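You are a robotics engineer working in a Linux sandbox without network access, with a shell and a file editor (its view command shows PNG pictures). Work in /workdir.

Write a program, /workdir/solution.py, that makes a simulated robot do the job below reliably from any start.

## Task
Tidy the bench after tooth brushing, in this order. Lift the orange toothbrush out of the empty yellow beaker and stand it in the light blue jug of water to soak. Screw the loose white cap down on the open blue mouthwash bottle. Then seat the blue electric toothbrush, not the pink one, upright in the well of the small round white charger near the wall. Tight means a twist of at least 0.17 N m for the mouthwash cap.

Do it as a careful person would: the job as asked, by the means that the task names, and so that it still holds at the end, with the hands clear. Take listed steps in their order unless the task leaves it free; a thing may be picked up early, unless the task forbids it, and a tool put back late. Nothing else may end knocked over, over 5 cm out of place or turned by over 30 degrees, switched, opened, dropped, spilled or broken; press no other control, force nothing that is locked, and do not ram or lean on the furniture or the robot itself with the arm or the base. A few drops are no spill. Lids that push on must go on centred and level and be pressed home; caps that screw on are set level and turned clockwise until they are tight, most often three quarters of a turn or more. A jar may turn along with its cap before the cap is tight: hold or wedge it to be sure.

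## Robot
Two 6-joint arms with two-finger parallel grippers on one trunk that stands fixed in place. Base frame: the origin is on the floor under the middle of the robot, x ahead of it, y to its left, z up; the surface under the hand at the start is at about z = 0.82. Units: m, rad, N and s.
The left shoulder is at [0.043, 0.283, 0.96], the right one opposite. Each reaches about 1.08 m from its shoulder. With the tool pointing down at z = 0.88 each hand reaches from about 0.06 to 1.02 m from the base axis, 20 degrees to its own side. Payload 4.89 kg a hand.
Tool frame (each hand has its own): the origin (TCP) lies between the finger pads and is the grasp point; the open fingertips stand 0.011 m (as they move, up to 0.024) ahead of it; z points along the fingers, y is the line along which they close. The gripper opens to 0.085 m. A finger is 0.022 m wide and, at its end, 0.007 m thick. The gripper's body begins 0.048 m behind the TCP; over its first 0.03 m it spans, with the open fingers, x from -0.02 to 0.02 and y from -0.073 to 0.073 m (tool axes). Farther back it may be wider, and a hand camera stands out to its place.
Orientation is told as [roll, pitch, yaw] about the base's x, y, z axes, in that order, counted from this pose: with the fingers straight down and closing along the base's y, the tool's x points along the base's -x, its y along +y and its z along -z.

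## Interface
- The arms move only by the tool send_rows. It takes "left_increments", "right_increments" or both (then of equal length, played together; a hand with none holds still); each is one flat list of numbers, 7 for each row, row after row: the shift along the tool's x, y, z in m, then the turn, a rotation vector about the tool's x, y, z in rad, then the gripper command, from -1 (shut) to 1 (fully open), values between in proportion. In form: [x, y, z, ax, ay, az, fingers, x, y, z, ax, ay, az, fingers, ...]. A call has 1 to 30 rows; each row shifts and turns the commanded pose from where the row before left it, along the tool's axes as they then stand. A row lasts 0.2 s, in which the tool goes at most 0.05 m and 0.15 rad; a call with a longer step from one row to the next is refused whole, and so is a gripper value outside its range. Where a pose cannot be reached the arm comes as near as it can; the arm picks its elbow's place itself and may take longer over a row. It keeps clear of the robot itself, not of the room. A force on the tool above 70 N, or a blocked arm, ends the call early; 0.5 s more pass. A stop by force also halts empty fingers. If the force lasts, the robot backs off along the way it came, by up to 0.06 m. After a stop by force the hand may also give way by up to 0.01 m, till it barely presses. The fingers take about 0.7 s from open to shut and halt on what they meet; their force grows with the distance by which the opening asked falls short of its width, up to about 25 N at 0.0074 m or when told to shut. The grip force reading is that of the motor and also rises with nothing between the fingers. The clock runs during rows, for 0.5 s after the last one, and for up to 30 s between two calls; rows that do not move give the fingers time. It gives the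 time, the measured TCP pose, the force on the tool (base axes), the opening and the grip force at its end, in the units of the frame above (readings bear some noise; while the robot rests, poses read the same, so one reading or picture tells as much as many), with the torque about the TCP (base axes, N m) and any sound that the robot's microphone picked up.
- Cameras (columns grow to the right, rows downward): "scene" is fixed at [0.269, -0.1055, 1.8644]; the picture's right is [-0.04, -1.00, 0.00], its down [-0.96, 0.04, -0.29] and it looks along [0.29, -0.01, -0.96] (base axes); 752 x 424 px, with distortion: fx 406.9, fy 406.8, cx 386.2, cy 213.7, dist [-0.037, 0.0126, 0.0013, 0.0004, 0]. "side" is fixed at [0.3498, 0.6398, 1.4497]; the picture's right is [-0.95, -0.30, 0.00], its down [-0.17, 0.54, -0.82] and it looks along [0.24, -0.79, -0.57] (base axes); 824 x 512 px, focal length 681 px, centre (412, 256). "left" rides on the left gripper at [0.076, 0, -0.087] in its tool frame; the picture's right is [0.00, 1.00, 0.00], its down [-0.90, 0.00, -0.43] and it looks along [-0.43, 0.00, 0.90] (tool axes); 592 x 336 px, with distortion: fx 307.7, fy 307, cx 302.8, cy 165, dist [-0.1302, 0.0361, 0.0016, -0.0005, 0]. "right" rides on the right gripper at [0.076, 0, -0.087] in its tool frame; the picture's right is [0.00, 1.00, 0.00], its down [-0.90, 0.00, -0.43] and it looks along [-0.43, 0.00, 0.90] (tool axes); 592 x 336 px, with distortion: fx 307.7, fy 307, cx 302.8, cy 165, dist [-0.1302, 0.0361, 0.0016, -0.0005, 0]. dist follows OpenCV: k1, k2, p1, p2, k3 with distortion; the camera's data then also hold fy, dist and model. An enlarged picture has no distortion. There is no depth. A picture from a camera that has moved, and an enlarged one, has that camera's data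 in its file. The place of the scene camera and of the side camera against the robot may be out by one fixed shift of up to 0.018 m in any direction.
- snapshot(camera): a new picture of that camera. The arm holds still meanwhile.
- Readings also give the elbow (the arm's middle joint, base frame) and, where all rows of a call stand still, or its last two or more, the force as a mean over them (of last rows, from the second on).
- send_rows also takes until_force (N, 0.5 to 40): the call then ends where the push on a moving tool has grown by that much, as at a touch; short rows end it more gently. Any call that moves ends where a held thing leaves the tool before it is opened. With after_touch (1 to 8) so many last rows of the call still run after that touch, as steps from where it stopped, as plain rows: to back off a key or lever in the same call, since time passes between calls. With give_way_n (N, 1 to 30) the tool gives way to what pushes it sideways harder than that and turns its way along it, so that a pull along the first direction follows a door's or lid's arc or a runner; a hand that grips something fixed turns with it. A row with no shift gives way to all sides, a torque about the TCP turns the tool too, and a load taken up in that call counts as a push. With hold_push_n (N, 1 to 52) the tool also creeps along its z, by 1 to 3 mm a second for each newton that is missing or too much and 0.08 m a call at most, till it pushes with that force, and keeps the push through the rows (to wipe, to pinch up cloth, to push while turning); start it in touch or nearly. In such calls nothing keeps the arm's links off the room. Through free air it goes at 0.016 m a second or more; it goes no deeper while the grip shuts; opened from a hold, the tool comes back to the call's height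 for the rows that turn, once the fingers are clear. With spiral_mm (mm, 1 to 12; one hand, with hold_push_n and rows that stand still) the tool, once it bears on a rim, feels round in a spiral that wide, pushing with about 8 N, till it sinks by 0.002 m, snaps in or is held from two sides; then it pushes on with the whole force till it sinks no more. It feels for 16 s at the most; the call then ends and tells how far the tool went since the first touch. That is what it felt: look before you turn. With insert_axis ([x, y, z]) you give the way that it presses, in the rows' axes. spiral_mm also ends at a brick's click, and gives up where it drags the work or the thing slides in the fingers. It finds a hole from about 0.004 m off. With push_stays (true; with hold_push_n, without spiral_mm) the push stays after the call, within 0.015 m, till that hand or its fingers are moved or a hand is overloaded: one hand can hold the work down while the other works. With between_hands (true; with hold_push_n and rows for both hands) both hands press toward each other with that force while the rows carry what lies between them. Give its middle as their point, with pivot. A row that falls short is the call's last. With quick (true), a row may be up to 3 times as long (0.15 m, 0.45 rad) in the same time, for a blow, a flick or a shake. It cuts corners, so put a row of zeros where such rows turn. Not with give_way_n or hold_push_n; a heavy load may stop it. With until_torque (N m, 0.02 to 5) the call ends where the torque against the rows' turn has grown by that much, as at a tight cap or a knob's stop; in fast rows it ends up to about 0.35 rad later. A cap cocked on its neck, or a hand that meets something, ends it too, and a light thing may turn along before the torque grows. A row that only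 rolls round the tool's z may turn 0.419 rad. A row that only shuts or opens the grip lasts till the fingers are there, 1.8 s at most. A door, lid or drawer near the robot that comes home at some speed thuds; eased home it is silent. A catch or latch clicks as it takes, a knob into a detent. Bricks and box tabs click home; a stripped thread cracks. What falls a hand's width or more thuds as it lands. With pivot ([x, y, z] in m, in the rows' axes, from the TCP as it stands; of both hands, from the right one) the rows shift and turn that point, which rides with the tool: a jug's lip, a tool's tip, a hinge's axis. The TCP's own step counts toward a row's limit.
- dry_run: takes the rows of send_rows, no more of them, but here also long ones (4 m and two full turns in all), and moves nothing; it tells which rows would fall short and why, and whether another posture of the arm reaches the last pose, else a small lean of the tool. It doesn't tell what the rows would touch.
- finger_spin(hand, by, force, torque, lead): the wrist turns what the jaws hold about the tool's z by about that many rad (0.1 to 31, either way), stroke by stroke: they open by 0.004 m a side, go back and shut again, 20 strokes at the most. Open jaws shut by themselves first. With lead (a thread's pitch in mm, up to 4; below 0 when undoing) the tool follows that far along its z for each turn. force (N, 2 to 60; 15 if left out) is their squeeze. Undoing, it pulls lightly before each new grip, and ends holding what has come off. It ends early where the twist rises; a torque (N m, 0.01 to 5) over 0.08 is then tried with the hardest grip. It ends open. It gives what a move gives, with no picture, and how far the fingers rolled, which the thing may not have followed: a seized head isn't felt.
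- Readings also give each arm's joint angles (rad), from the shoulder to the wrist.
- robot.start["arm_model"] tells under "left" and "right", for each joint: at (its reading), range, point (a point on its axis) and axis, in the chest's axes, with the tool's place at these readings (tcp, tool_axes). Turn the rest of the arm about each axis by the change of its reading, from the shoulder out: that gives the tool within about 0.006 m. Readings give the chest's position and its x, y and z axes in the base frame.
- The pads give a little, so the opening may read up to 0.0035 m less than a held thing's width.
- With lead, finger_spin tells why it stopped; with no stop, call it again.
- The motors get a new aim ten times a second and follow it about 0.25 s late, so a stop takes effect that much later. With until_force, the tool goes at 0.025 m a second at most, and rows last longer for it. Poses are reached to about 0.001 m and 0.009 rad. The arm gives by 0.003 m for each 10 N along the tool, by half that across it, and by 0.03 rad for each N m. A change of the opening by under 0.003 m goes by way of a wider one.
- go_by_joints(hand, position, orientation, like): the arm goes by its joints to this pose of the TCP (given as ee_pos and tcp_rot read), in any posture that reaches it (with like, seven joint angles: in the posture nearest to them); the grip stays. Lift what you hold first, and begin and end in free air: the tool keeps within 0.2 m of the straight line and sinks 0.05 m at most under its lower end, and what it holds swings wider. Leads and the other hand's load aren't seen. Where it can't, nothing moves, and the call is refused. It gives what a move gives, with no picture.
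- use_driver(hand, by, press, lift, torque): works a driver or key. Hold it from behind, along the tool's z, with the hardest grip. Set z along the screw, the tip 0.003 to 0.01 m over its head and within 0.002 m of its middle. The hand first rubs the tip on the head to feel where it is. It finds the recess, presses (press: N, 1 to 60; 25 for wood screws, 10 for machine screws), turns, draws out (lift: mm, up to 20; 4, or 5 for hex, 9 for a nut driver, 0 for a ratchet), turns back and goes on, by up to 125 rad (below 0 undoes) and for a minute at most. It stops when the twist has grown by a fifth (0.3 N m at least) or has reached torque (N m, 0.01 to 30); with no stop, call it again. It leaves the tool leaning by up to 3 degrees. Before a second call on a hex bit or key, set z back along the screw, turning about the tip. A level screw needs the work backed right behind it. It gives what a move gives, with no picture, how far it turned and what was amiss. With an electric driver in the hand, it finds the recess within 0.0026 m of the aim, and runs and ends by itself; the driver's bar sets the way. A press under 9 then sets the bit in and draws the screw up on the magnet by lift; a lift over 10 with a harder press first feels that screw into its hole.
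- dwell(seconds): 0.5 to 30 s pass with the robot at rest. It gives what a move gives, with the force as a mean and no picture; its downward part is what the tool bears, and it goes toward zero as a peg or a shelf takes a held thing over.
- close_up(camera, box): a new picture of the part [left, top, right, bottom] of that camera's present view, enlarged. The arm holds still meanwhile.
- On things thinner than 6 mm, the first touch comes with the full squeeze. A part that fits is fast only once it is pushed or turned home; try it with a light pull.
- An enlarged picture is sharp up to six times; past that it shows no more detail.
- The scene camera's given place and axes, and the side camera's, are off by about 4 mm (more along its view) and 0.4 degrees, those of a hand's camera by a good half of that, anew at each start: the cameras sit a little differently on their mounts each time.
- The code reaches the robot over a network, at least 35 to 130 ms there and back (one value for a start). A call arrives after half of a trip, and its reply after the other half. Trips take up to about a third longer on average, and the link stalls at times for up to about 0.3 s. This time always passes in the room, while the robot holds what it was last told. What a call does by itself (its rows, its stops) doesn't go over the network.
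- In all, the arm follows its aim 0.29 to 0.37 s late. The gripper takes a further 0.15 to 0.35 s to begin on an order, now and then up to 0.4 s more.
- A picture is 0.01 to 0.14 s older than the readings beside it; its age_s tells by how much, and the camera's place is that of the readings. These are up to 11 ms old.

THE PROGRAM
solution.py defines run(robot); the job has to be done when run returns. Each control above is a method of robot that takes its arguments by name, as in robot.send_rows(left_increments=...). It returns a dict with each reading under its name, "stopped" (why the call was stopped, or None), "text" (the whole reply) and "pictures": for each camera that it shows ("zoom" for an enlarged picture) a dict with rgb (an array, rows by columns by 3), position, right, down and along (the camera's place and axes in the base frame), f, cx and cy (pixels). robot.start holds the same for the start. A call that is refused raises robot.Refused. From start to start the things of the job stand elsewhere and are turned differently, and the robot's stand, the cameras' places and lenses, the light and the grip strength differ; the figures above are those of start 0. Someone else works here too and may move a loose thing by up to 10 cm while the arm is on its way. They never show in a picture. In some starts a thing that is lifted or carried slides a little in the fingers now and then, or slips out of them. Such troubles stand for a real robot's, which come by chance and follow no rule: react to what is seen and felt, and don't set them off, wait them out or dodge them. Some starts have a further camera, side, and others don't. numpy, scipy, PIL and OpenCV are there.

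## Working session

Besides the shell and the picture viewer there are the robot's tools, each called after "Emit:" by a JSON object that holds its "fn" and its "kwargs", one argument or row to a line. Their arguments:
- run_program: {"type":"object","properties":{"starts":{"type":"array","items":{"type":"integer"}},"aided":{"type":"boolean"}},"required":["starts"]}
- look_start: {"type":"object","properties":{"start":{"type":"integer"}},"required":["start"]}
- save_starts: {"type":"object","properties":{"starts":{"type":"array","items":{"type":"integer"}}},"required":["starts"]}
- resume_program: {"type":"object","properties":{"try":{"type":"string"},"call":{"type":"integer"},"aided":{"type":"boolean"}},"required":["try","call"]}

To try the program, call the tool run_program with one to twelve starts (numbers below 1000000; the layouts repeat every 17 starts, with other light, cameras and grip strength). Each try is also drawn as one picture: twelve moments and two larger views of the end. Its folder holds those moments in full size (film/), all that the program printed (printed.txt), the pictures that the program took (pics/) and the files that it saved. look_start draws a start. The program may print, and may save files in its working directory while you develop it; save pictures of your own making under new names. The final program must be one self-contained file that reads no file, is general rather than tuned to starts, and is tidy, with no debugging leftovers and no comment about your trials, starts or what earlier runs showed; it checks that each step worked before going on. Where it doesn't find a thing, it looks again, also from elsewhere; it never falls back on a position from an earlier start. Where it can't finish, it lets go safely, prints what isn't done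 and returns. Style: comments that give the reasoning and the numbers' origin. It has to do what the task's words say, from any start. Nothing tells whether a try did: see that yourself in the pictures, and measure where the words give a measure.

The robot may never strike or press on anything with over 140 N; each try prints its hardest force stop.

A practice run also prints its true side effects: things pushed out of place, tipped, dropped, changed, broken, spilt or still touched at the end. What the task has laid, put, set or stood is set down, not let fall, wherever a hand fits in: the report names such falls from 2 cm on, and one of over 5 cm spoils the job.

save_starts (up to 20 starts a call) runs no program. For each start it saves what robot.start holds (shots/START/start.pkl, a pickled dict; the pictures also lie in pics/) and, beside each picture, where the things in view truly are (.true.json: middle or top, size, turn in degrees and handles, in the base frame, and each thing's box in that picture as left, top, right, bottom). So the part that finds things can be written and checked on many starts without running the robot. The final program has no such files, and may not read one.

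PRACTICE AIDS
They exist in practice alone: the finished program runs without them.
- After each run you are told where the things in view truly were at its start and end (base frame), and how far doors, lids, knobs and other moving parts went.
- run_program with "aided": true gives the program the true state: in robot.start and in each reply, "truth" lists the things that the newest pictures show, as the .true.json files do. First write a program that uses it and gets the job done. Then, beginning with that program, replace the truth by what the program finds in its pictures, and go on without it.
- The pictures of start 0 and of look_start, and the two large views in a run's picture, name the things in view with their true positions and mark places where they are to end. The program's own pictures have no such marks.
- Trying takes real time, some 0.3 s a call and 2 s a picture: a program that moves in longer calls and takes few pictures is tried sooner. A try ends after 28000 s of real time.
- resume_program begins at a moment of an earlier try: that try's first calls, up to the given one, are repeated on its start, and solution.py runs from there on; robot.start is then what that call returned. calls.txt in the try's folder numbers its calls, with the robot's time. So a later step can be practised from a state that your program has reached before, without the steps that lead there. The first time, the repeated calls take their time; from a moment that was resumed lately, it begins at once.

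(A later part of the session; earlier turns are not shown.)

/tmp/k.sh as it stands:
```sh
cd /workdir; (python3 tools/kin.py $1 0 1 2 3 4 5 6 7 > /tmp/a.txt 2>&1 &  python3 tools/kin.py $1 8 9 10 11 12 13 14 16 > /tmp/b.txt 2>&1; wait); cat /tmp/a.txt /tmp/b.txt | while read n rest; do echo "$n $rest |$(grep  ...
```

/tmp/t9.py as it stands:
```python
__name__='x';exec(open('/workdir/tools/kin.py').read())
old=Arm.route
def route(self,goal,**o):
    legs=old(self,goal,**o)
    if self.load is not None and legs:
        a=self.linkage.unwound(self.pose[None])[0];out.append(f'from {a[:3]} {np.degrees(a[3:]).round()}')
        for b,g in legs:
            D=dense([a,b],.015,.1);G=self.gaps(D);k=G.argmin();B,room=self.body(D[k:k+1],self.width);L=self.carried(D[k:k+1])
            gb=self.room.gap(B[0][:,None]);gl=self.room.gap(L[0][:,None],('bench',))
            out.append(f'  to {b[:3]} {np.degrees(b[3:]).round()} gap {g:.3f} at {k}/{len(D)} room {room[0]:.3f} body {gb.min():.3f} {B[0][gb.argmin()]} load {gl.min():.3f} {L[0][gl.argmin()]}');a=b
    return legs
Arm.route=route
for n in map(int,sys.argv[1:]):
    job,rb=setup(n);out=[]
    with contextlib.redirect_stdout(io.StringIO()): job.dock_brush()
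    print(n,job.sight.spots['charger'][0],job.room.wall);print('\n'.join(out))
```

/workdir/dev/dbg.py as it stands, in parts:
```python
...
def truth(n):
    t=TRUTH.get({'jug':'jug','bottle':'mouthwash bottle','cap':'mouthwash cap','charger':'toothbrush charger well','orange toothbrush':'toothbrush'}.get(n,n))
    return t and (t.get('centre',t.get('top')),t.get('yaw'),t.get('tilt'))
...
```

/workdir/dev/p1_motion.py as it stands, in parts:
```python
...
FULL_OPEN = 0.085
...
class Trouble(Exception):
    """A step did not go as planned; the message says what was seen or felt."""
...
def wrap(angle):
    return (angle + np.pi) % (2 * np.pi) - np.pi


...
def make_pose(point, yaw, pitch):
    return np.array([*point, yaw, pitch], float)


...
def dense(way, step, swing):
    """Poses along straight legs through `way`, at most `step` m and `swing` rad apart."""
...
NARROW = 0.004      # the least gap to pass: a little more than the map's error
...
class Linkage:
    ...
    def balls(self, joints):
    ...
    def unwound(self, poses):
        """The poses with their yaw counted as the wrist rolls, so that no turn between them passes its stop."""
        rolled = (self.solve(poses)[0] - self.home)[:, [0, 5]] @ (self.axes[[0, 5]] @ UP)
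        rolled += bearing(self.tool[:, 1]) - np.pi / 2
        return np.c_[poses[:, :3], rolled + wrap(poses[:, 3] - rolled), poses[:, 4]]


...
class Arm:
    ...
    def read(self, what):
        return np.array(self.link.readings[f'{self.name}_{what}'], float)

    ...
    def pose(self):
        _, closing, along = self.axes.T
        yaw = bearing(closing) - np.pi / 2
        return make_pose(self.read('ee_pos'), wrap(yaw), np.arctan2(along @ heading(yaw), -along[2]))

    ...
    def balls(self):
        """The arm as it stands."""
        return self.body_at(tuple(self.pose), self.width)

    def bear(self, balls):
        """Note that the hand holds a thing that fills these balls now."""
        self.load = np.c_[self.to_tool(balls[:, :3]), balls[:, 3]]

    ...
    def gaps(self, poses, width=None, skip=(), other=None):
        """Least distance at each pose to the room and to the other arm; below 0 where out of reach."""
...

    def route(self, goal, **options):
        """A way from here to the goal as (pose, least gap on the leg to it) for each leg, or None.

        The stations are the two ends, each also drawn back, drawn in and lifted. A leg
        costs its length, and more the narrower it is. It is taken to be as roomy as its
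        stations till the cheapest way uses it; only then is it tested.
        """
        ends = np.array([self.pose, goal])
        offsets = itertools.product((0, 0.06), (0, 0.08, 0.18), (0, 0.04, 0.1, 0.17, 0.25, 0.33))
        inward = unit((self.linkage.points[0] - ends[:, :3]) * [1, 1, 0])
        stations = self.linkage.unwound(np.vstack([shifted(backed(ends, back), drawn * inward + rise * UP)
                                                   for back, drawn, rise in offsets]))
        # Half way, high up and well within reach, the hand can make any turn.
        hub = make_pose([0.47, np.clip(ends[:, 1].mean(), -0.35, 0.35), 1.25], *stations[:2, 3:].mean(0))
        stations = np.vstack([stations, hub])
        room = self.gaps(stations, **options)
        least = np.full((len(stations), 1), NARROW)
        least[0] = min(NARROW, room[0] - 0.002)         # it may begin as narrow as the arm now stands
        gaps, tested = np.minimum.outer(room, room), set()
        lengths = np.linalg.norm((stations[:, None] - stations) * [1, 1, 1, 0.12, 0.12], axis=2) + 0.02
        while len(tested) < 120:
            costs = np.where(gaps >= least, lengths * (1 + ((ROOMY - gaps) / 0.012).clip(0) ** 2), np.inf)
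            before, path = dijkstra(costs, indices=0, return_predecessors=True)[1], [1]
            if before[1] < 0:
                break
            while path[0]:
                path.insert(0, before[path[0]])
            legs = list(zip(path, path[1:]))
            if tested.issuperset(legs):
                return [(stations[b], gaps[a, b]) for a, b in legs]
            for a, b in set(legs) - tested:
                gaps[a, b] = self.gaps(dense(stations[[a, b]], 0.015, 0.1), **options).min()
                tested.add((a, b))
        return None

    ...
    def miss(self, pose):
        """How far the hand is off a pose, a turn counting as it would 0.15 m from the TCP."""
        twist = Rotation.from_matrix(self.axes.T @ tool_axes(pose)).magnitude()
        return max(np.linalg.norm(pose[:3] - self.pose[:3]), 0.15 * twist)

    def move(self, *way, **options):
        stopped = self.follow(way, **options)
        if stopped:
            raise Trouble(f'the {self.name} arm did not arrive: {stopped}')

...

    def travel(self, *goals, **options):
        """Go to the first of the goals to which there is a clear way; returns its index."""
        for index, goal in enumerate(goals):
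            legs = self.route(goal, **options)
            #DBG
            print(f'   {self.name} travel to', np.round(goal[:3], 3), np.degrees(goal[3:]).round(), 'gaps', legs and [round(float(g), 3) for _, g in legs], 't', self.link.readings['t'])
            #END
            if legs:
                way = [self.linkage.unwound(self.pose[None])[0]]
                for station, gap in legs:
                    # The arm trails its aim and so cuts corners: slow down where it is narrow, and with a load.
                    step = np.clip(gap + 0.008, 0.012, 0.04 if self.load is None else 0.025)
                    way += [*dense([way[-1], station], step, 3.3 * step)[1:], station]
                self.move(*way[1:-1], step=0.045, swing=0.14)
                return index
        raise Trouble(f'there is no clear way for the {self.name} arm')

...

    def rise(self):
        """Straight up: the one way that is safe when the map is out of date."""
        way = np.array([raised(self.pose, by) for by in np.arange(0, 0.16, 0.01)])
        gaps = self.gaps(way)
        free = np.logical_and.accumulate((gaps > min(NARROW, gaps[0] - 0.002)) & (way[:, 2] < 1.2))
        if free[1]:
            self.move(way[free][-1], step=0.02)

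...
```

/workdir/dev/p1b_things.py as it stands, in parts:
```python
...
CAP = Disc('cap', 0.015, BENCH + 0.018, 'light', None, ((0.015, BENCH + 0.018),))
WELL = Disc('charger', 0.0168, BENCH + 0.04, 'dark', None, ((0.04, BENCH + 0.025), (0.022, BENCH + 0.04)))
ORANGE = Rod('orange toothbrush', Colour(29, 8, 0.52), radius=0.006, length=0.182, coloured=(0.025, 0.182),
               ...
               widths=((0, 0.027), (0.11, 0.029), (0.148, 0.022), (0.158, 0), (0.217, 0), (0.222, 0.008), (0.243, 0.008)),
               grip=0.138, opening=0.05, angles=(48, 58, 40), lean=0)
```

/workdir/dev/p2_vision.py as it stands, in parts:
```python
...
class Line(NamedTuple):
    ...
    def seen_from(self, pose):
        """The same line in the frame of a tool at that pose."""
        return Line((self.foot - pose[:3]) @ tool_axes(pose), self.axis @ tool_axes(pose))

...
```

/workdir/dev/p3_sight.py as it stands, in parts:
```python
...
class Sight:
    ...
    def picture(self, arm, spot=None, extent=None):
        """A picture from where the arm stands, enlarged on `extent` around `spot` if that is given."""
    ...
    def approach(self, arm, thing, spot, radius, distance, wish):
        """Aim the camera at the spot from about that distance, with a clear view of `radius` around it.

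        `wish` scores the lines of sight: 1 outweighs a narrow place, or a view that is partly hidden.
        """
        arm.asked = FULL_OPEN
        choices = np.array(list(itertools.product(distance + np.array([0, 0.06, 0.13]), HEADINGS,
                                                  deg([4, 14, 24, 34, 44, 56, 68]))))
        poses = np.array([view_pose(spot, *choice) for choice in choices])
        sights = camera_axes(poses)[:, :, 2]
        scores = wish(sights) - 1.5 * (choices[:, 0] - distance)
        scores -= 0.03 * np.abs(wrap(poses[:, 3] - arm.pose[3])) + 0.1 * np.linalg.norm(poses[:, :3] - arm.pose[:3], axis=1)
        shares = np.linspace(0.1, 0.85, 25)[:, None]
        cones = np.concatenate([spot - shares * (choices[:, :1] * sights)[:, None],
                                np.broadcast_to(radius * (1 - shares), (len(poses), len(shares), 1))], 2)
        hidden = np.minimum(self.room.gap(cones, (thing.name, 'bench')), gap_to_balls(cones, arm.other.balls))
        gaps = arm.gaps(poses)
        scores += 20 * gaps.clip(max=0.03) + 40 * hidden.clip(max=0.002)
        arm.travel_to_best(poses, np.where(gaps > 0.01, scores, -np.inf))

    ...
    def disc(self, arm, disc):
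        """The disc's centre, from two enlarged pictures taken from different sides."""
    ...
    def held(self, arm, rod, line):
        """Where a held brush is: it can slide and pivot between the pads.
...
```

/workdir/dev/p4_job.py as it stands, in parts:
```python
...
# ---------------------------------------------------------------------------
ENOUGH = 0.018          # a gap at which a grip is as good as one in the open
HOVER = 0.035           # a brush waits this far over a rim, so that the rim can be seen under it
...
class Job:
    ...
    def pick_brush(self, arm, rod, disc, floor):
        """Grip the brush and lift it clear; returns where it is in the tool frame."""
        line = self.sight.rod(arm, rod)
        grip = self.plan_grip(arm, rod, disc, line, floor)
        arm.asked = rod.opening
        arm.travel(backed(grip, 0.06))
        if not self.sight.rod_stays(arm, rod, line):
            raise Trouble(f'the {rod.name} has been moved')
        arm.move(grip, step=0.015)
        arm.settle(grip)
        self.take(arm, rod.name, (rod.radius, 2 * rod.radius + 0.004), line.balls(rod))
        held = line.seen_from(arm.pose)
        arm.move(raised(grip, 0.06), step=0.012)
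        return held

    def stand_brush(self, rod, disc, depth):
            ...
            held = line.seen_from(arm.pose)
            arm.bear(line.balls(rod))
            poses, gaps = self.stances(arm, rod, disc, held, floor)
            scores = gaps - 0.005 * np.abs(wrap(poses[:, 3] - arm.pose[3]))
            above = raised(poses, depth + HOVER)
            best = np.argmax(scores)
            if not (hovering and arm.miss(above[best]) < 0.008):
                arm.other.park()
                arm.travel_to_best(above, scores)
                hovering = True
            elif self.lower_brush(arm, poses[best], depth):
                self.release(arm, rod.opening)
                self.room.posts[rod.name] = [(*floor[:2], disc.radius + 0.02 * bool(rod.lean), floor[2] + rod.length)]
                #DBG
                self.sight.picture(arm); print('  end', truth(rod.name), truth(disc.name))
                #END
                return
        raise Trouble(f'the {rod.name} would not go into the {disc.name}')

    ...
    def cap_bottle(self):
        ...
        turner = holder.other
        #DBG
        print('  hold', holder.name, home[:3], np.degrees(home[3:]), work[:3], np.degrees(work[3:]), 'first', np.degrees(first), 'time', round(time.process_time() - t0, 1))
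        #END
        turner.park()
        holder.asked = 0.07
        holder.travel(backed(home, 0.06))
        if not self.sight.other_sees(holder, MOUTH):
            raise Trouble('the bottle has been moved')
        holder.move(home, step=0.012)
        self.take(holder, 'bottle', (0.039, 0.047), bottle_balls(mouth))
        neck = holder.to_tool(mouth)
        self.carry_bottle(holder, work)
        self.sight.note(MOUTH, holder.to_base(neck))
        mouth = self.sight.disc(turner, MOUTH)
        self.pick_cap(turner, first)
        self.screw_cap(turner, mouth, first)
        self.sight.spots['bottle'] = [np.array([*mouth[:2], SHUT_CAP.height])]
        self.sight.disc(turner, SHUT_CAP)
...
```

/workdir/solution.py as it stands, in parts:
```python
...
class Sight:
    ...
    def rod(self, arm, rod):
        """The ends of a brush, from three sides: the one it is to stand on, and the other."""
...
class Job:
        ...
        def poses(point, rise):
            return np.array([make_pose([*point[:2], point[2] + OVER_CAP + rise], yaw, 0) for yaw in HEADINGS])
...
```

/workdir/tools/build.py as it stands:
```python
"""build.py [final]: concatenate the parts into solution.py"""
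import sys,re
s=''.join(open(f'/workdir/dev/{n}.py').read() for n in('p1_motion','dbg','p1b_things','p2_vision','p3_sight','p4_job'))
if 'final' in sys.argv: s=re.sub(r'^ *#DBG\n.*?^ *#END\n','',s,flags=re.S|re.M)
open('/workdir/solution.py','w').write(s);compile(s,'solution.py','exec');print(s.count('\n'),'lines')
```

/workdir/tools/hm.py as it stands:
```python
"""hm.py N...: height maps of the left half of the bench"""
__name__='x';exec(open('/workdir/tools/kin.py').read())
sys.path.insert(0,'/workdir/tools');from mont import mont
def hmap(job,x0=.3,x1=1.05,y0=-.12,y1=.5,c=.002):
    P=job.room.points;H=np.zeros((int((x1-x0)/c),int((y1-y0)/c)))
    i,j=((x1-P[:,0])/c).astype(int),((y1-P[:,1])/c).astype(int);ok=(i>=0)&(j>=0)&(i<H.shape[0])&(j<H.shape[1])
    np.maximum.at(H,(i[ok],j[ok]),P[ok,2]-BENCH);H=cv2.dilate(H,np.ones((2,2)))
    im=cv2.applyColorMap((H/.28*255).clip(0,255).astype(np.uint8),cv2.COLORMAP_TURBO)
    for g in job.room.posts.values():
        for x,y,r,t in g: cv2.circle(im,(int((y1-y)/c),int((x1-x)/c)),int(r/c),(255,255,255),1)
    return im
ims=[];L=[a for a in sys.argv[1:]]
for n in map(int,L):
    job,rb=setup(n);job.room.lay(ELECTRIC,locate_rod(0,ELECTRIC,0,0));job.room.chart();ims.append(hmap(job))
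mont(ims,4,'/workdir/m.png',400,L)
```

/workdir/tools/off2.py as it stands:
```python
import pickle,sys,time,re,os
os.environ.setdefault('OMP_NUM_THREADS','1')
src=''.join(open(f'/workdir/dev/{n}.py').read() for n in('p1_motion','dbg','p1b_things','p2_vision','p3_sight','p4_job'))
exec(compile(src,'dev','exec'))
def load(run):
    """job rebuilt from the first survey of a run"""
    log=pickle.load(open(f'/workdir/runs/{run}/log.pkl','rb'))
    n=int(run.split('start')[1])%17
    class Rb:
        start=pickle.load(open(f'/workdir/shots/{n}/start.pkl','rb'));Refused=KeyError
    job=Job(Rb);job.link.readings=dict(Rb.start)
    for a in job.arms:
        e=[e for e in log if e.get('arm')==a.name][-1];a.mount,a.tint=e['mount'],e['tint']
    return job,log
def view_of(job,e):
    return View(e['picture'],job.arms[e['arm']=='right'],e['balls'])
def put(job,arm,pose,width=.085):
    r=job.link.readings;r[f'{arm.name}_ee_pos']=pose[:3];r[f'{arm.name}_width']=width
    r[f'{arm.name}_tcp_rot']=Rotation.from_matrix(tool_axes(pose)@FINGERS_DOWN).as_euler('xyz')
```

```bash
cd /workdir && sed -i "s/((0.04, BENCH + 0.025), (0.022, BENCH + 0.04)))/((0.04, BENCH + 0.055),))/; s/angles=(48, 58, 40)/angles=(48, 58, 42)/" dev/p1b_things.py && sed -i "s/ENOUGH = 0.018 /ENOUGH = 0.018 /" dev/p4_job.py && bash /tmp/k.sh | cut -c1-260
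```

```text
0 soak ok 11s min 0.011 noroute 2 | cap_ TROUBLE there is no clear way for the right arm 0s min 0 noroute 1 | dock ok 6s min 0.02 noroute 0 t 141.0 calls 44 |   [-98.  48.] 0.034 stand 0.029  [-98.  58.] 0.034 stand 0.029  [-98.  42.] 0.034 stand 0.029 
1 soak ok 10s min 0.029 noroute 2 | cap_ ok 3s min 0.013 noroute 0 | dock ok 7s min 0.02 noroute 0 t 211.2 calls 84 | left [0. 0.] [ 60. -70.  60. -70.] bound 0.018 strokes 0.021 picks 0.021 gap 0.018 time 0.3  [-98.  48.] 0.035 stand 0.031  [-98.  58.] 0.036 
2 soak ok 9s min 0.029 noroute 1 | cap_ ok 14s min 0.013 noroute 0 | dock ok 7s min 0.018 noroute 0 t 244.3 calls 95 | left [-0.075 -0.075] [120. -70. 120. -70.] bound 0.018 strokes 0.021 picks 0.021 gap 0.018 time 10.6  [-105.   48.] 0.034 stand 0.029  [-105.
3 soak ok 9s min 0.029 noroute 1 | cap_ TROUBLE there is no clear way for the right arm 0s min 0 noroute 1 | dock ok 6s min 0.005 noroute 0 t 137.6 calls 44 |   [-98.  48.] 0.037 stand 0.033  [-98.  58.] 0.037 stand 0.01  [-98.  42.] 0.037 stand 0.04 
4 soak ok 8s min 0.027 noroute 2 | cap_ ok 11s min 0.013 noroute 0 | dock ok 5s min 0.012 noroute 0 t 255.3 calls 97 | left [-0.025 -0.05 ] [120. -70. 120. -70.] bound 0.018 strokes 0.021 picks 0.021 gap 0.018 time 7.5  [-105.   48.] 0.031 stand 0.032  [-98.  
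5 soak ok 8s min 0.027 noroute 2 | cap_ ok 29s min 0.013 noroute 0 | dock ok 6s min 0.013 noroute 0 t 251.7 calls 95 | left [-0.1 -0.1] [120. -70. 120. -70.] bound 0.018 strokes 0.021 picks 0.021 gap 0.018 time 25.4  [-98.  48.] 0.034 stand 0.024  [-98.  58.] 
6 soak ok 8s min 0.011 noroute 2 | cap_ ok 5s min 0.007 noroute 0 | dock ok 5s min 0.008 noroute 0 t 272.0 calls 100 | left [-0.025 -0.025] [120. -70. 120. -70.] bound 0.018 strokes 0.018 picks 0.021 gap 0.018 time 1.9  [-105.   48.] 0.028 stand 0.009  [-105. 
7 soak ok 8s min 0.028 noroute 2 | cap_ ok 3s min 0.013 noroute 0 | dock ok 5s min 0.009 noroute 0 t 237.0 calls 94 | left [-0.025  0.   ] [120. -70. 120. -70.] bound 0.018 strokes 0.018 picks 0.021 gap 0.018 time 0.7  [-98.  48.] 0.032 stand 0.005  [-98.  58.
8 soak ok 13s min 0.022 noroute 3 | cap_ ok 4s min 0.008 noroute 0 | dock ok 6s min 0.02 noroute 0 t 226.7 calls 87 | left [0. 0.] [ 90. -70.  90. -70.] bound 0.018 strokes 0.021 picks 0.017 gap 0.017 time 0.7  [-98.  48.] 0.029 stand 0.034  [-98.  58.] 0.03 s
9 soak ok 9s min 0.027 noroute 2 | cap_ ok 3s min 0.013 noroute 0 | dock ok 6s min 0.012 noroute 0 t 224.9 calls 85 | left [0. 0.] [ 30. -70.  30. -70.] bound 0.018 strokes 0.021 picks 0.021 gap 0.018 time 0.3  [-98.  48.] 0.035 stand 0.015  [-98.  58.] 0.036 
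10 soak ok 11s min 0.011 noroute 2 | cap_ ok 6s min 0.01 noroute 0 | dock ok 6s min 0.018 noroute 0 t 242.4 calls 90 | right [0. 0.] [60. 58. 60. 58.] bound 0.018 strokes 0.016 picks 0.021 gap 0.016 time 2.9  [-98.  48.] 0.033 stand 0.031  [-98.  58.] 0.033 st
11 soak ok 11s min 0.011 noroute 2 | cap_ TROUBLE there is no clear way for the right arm 0s min 0 noroute 1 | dock ok 6s min 0.012 noroute 0 t 123.8 calls 42 |   [-98.  48.] 0.032 stand 0.027  [-98.  58.] 0.032 stand 0.017  [-98.  42.] 0.032 stand 0.03 
12 soak ok 10s min 0.018 noroute 3 | cap_ TROUBLE there is no clear way for the right arm 0s min 0 noroute 1 | dock ok 5s min 0.02 noroute 0 t 126.8 calls 42 |   [-98.  48.] 0.033 stand 0.034  [-98.  58.] 0.033 stand 0.024  [-98.  42.] 0.033 stand 0.036 
13 soak ok 9s min 0.011 noroute 2 | cap_ TROUBLE there is no clear way for the right arm 0s min 0 noroute 1 | dock ok 6s min 0.016 noroute 0 t 136.3 calls 43 |   [-98.  48.] 0.033 stand 0.031  [-98.  58.] 0.033 stand 0.033  [-98.  42.] 0.033 stand 0.03 
14 soak ok 7s min 0.027 noroute 2 | cap_ TROUBLE there is no clear way for the right arm 0s min 0 noroute 1 | dock ok 5s min 0.012 noroute 0 t 124.5 calls 41 |   [-98.  48.] 0.034 stand 0.019  [-98.  58.] 0.034 stand 0.011  [-98.  42.] 0.035 stand 0.028 
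16 soak ok 8s min 0.03 noroute 2 | cap_ ok 8s min 0.013 noroute 0 | dock ok 7s min 0.015 noroute 0 t 239.0 calls 94 | left [ 0.   -0.05] [120. -70. 120. -70.] bound 0.018 strokes 0.018 picks 0.021 gap 0.018 time 3.9  [-105.   48.] 0.033 stand 0.034  [-105.   5
```

```bash
cd /workdir && python3 - <<'EOF'
p=open('dev/p1_motion.py').read()
old=p[p.index("    def travel(self, *goals"):p.index("    def rise(self)")]
new='''    def try_travel(self, goal):
        """Go to the goal if there is a clear way; says whether there was."""
        legs = self.route(goal)
        #DBG
        print(f'   {self.name} travel to', np.round(goal[:3], 3), np.degrees(goal[3:]).round(), 'gaps', legs and [round(float(g), 3) for _, g in legs], 't', self.link.readings['t'])
        #END
        if legs:
            way = [self.linkage.unwound(self.pose[None])[0]]
            for station, gap in legs:
                # The arm trails its aim and so cuts corners: slow down where it is narrow, and with a load.
                step = np.clip(gap + 0.008, 0.012, 0.04 if self.load is None else 0.025)
                way += [*dense([way[-1], station], step, 3.3 * step)[1:], station]
            self.move(*way[1:-1], step=0.045, swing=0.14)
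        return bool(legs)

    def travel(self, goal):
        self.travel_to_best(goal[None], np.zeros(1))

    def travel_to_best(self, poses, scores):
        """Go to the best of the poses to which there is a way, if need be once the other arm has made room."""
        for _ in range(2):
            left = np.array(scores, float)
            for _ in range(8):
                best = int(np.argmax(left))
                if left[best] == -np.inf:
                    break
                if self.try_travel(poses[best]):
                    return best
                # What blocks the way to one pose blocks that to its neighbours too.
                left[(np.linalg.norm((poses - poses[best])[:, :3], axis=1) < 0.1)
                     & (np.abs(wrap(poses[:, 3] - poses[best, 3])) < 0.4)] = -np.inf
            if self.other.load is not None or self.other.parked or not self.other.try_travel(self.other.berth):
                break
        raise Trouble(f'there is no clear way for the {self.name} arm')

    @property
    def berth(self):
        """High up and out to its own side, clear of the bench and of the other arm's work."""
        return make_pose([0.35, 0.6 * self.side, 1.2], 0, 0)

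    @property
    def parked(self):
        return self.miss(self.berth) < 0.01

    def park(self):
        if not self.parked:
            self.asked = FULL_OPEN
            self.travel(self.berth)

'''
p=p.replace(old,new)
p=p.replace("def route(self, goal, **options):","def route(self, goal):").replace("room = self.gaps(stations, **options)","room = self.gaps(stations)").replace("0.015, 0.1), **options).min()","0.015, 0.1)).min()")
open('dev/p1_motion.py','w').write(p)
p=open('dev/p4_job.py').read()
p=p.replace('''                self.sight.picture(arm); print('  end', truth(rod.name), truth(disc.name))
                #END
''','''                self.sight.picture(arm); print('  end', truth(rod.name), truth(disc.name))
                #END
                arm.other.park()
''')
open('dev/p4_job.py','w').write(p)
EOF
bash /tmp/k.sh | cut -c1-130; grep -n -B3 -A3 "0\.005\|0\.007" out/kin3.txt | grep travel | cut -c1-140
```

```text
0 soak ok 9s min 0.006 noroute 1 | cap_ ok 53s min 0.013 noroute 0 | dock ok 7s min 0.02 noroute 0 t 265.4 calls 100 | left [0.   
1 soak ok 9s min 0.029 noroute 1 | cap_ ok 3s min 0.013 noroute 0 | dock ok 7s min 0.02 noroute 0 t 227.0 calls 88 | left [0. 0.] 
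2 soak ok 11s min 0.018 noroute 2 | cap_ ok 15s min 0.013 noroute 0 | dock ok 7s min 0.018 noroute 0 t 258.0 calls 98 | left [-0.0
3 soak ok 9s min 0.011 noroute 1 | cap_ ok 4s min 0.013 noroute 0 | dock ok 7s min -0.0 noroute 0 t 235.0 calls 88 | left [0. 0.] 
4 soak ok 9s min 0.02 noroute 1 | cap_ ok 11s min 0.013 noroute 0 | dock ok 6s min 0.012 noroute 0 t 263.7 calls 99 | left [-0.025
5 soak ok 9s min 0.026 noroute 1 | cap_ ok 28s min 0.013 noroute 0 | dock ok 5s min 0.013 noroute 0 t 266.1 calls 99 | left [-0.1 
6 soak ok 8s min 0.006 noroute 1 | cap_ ok 6s min 0.013 noroute 0 | dock ok 5s min 0.008 noroute 0 t 279.4 calls 102 | left [-0.02
7 soak ok 7s min 0.026 noroute 1 | cap_ ok 4s min 0.013 noroute 0 | dock ok 6s min 0.009 noroute 0 t 257.5 calls 99 | left [-0.025
8 soak ok 9s min 0.018 noroute 1 | cap_ ok 4s min 0.013 noroute 0 | dock ok 7s min 0.02 noroute 0 t 244.2 calls 90 | left [0. 0.] 
9 soak ok 9s min 0.026 noroute 1 | cap_ ok 4s min 0.013 noroute 0 | dock ok 6s min 0.012 noroute 0 t 239.0 calls 88 | left [0. 0.]
10 soak ok 9s min 0.011 noroute 1 | cap_ ok 6s min 0.013 noroute 0 | dock ok 8s min 0.018 noroute 0 t 240.0 calls 90 | right [0. 0
11 soak ok 10s min 0.011 noroute 1 | cap_ ok 5s min 0.013 noroute 0 | dock ok 6s min 0.012 noroute 0 t 251.4 calls 98 | left [-0.1
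12 soak ok 9s min 0.018 noroute 1 | cap_ ok 7s min 0.013 noroute 0 | dock ok 6s min 0.02 noroute 0 t 258.4 calls 96 | left [ 0.   
13 soak ok 10s min 0.006 noroute 1 | cap_ ok 7s min 0.013 noroute 0 | dock ok 7s min 0.016 noroute 0 t 240.8 calls 90 | left [0. 0
14 soak ok 8s min 0.026 noroute 1 | cap_ ok 4s min 0.013 noroute 0 | dock ok 8s min 0.012 noroute 0 t 242.1 calls 89 | left [0. 0.
16 soak ok 7s min 0.03 noroute 1 | cap_ ok 7s min 0.013 noroute 0 | dock ok 7s min 0.015 noroute 0 t 249.2 calls 96 | left [ 0.   
72-   right travel to [ 0.35 -0.6   1.2 ] [0. 0.] gaps [0.04] t 199.7
73-   left travel to [0.867 0.164 1.038] [68. 48.] gaps [0.03, 0.04, 0.04, 0.02] t 204.6
74:   right travel to [0.671 0.116 1.036] [15. 30.] gaps [0.038, 0.005] t 215.6
76-   right travel to [0.595 0.096 1.121] [15. 42.] gaps [0.011] t 221.7
```

```bash
cd /workdir && python3 - <<'EOF'
p=open('dev/p1_motion.py').read()
p=p.replace("def route(self, goal):","def route(self, goal, narrow):")
p=p.replace("least = np.full((len(stations), 1), NARROW)\n        least[0] = min(NARROW, room[0] - 0.002) ","least = np.full((len(stations), 1), narrow)\n        least[0] = min(narrow, room[0] - 0.002) ")
p=p.replace("def try_travel(self, goal):","def try_travel(self, goal, narrow=NARROW):").replace("legs = self.route(goal)","legs = self.route(goal, narrow)")
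p=p.replace("def travel_to_best(self, poses, scores):","def travel_to_best(self, poses, scores, narrow=NARROW):").replace("if self.try_travel(poses[best]):","if self.try_travel(poses[best], narrow):")
open('dev/p1_motion.py','w').write(p)
p=open('dev/p3_sight.py').read()
p=p.replace("np.array([0, 0.06, 0.13])","np.array([0, 0.06, 0.13, 0.22])")
p=p.replace("arm.travel_to_best(poses, np.where(gaps > 0.01, scores, -np.inf))","# A mere look is not worth a narrow passage.\n        arm.travel_to_best(poses, np.where(gaps > 0.018, scores, -np.inf), narrow=0.012)")
open('dev/p3_sight.py','w').write(p)
EOF
sed -i 's/def route(self,goal,\*\*o):/def route(self,goal,*o):/; s/old(self,goal,\*\*o)/old(self,goal,*o)/' /tmp/t9.py
python3 tools/kin.py 3 0 6 & python3 tools/kin.py 7 10 13; wait; tail -12 out/kin3.txt | cut -c1-140; grep -h travel out/kin13.txt | head -14 | cut -c1-140
```

```text
3 soak ok 9s min 0.011 noroute 1 | cap_ ok 5s min 0.013 noroute 0 | dock ok 7s min -0.0 noroute 0 t 232.4 calls 88
7 soak ok 9s min 0.026 noroute 1 | cap_ ok 5s min 0.013 noroute 0 | dock ok 7s min 0.009 noroute 0 t 257.5 calls 99
10 soak ok 10s min 0.011 noroute 1 | cap_ ok 8s min 0.013 noroute 0 | dock ok 8s min 0.018 noroute 0 t 240.4 calls 90
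13 soak ok 11s min 0.006 noroute 1 | cap_ ok 8s min 0.013 noroute 0 | dock ok 7s min 0.016 noroute 0 t 241.2 calls 90
0 soak ok 10s min 0.006 noroute 1 | cap_ ok 51s min 0.013 noroute 0 | dock ok 8s min 0.02 noroute 0 t 265.8 calls 100
6 soak ok 10s min 0.006 noroute 1 | cap_ ok 7s min 0.013 noroute 0 | dock ok 6s min 0.008 noroute 0 t 268.4 calls 100
   left travel to [0.677 0.25  1.003] [-98.  48.] gaps [0.028, 0.04, 0.04, 0.026] t 182.5
   right travel to [0.531 0.2   1.088] [ 0. 30.] gaps [0.04] t 194.8
  held electric toothbrush foot moved [0. 0. 0.] turned 0.0 mid [0.67  0.2   1.001] ([0.67, 0.2, 0.941], -90.0, 0)
   right travel to [ 0.35 -0.6   1.2 ] [0. 0.] gaps [0.04] t 199.7
   left travel to [0.867 0.164 1.038] [68. 48.] gaps [0.03, 0.04, 0.04, 0.02] t 204.6
   right travel to [0.599 0.097 1.086] [15. 30.] gaps [0.038] t 215.6
  stays charger [0.8693 0.1694 0.86  ] [0.8693 0.1694 0.86  ] ([0.87, 0.169, 0.834], -85.0, None)
   right travel to [0.595 0.096 1.121] [15. 42.] gaps [0.031] t 220.1
  held electric toothbrush foot moved [0. 0. 0.] turned 0.0 mid [0.8693 0.1694 1.0165] ([0.67, 0.2, 0.941], -90.0, 0)
  short by 0.0 [-0.4  0.   0.1] 0.027
  end ([0.67, 0.2, 0.941], -90.0, 0) ([0.87, 0.169, 0.834], -85.0, None)
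   right travel to [ 0.35 -0.6   1.2 ] [0. 0.] gaps [-0.0, 0.04] t 226.7
   left travel to [0.35 0.6  1.2 ] [0. 0.] gaps [0.04] t 0.0
   right travel to [ 0.422 -0.347  1.159] [  0. -22.] gaps [0.04] t 2.7
   right travel to [ 0.391 -0.339  1.16 ] [-30. -12.] gaps [0.04] t 4.8
   right travel to [ 0.368 -0.013  1.081] [-30.  18.] gaps [0.04] t 6.5
   right travel to [0.497 0.022 1.081] [-120.   18.] gaps [0.04] t 9.0
   right travel to [ 0.532 -0.107  1.081] [150.  18.] gaps [0.04] t 12.1
   right travel to [0.45  0.042 0.962] [ 90. -45.] gaps [0.04, 0.031] t 20.7
   left travel to [ 0.292 -0.017  1.074] [-15.  42.] gaps None t 28.7
   left travel to [ 0.584 -0.024  1.105] [-165.   30.] gaps [0.04, 0.019, 0.02] t 28.7
   left travel to [0.35 0.6  1.2 ] [0. 0.] gaps [0.021, 0.011, 0.04] t 38.9
   right travel to [ 0.404 -0.335  1.167] [90. 39.] gaps [0.04, 0.04, 0.035] t 48.7
   left travel to [ 0.361 -0.273  1.152] [-60.   9.] gaps [0.04, 0.03] t 55.0
   left travel to [ 0.269 -0.3    1.239] [-15.  30.] gaps [0.03] t 60.7
   left travel to [0.35 0.6  1.2 ] [0. 0.] gaps [0.006, 0.027, 0.04] t 72.9
```

```bash
cd /workdir && python3 - <<'EOF'
p=open('dev/p1_motion.py').read()
p=p.replace("/ 0.012).clip(0) ** 2)","/ 0.012).clip(0) ** 3)")
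open('dev/p1_motion.py','w').write(p)
p=open('dev/p4_job.py').read()
p=p.replace('''                #END
                arm.other.park()
''','''                #END
''')
p=p.replace('''            held = line.seen_from(arm.pose)
            arm.bear(line.balls(rod))
''','''            held = line.seen_from(arm.pose)
            arm.bear(line.balls(rod))
            arm.other.park()
''').replace('''                arm.other.park()
                arm.travel_to_best(above, scores)''','''                arm.travel_to_best(above, scores)''')
p=p.replace('''            raise Trouble('the bottle has been moved')
''','''            raise Trouble('the bottle has been moved')
        turner.park()
''')
open('dev/p4_job.py','w').write(p)
EOF
python3 tools/kin.py 3 6 & python3 tools/kin.py 13 10; wait; python3 tools/build.py
```

```text
3 soak ok 9s min 0.029 noroute 1 | cap_ ok 4s min 0.013 noroute 0 | dock ok 6s min 0.02 noroute 0 t 237.0 calls 88
13 soak ok 10s min 0.019 noroute 1 | cap_ ok 6s min 0.013 noroute 0 | dock ok 5s min 0.016 noroute 0 t 248.4 calls 90
6 soak ok 9s min 0.019 noroute 1 | cap_ ok 8s min 0.013 noroute 0 | dock ok 6s min 0.008 noroute 0 t 265.1 calls 99
10 soak ok 9s min 0.019 noroute 1 | cap_ ok 6s min 0.013 noroute 0 | dock ok 6s min 0.018 noroute 0 t 244.2 calls 90
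1600 lines
```

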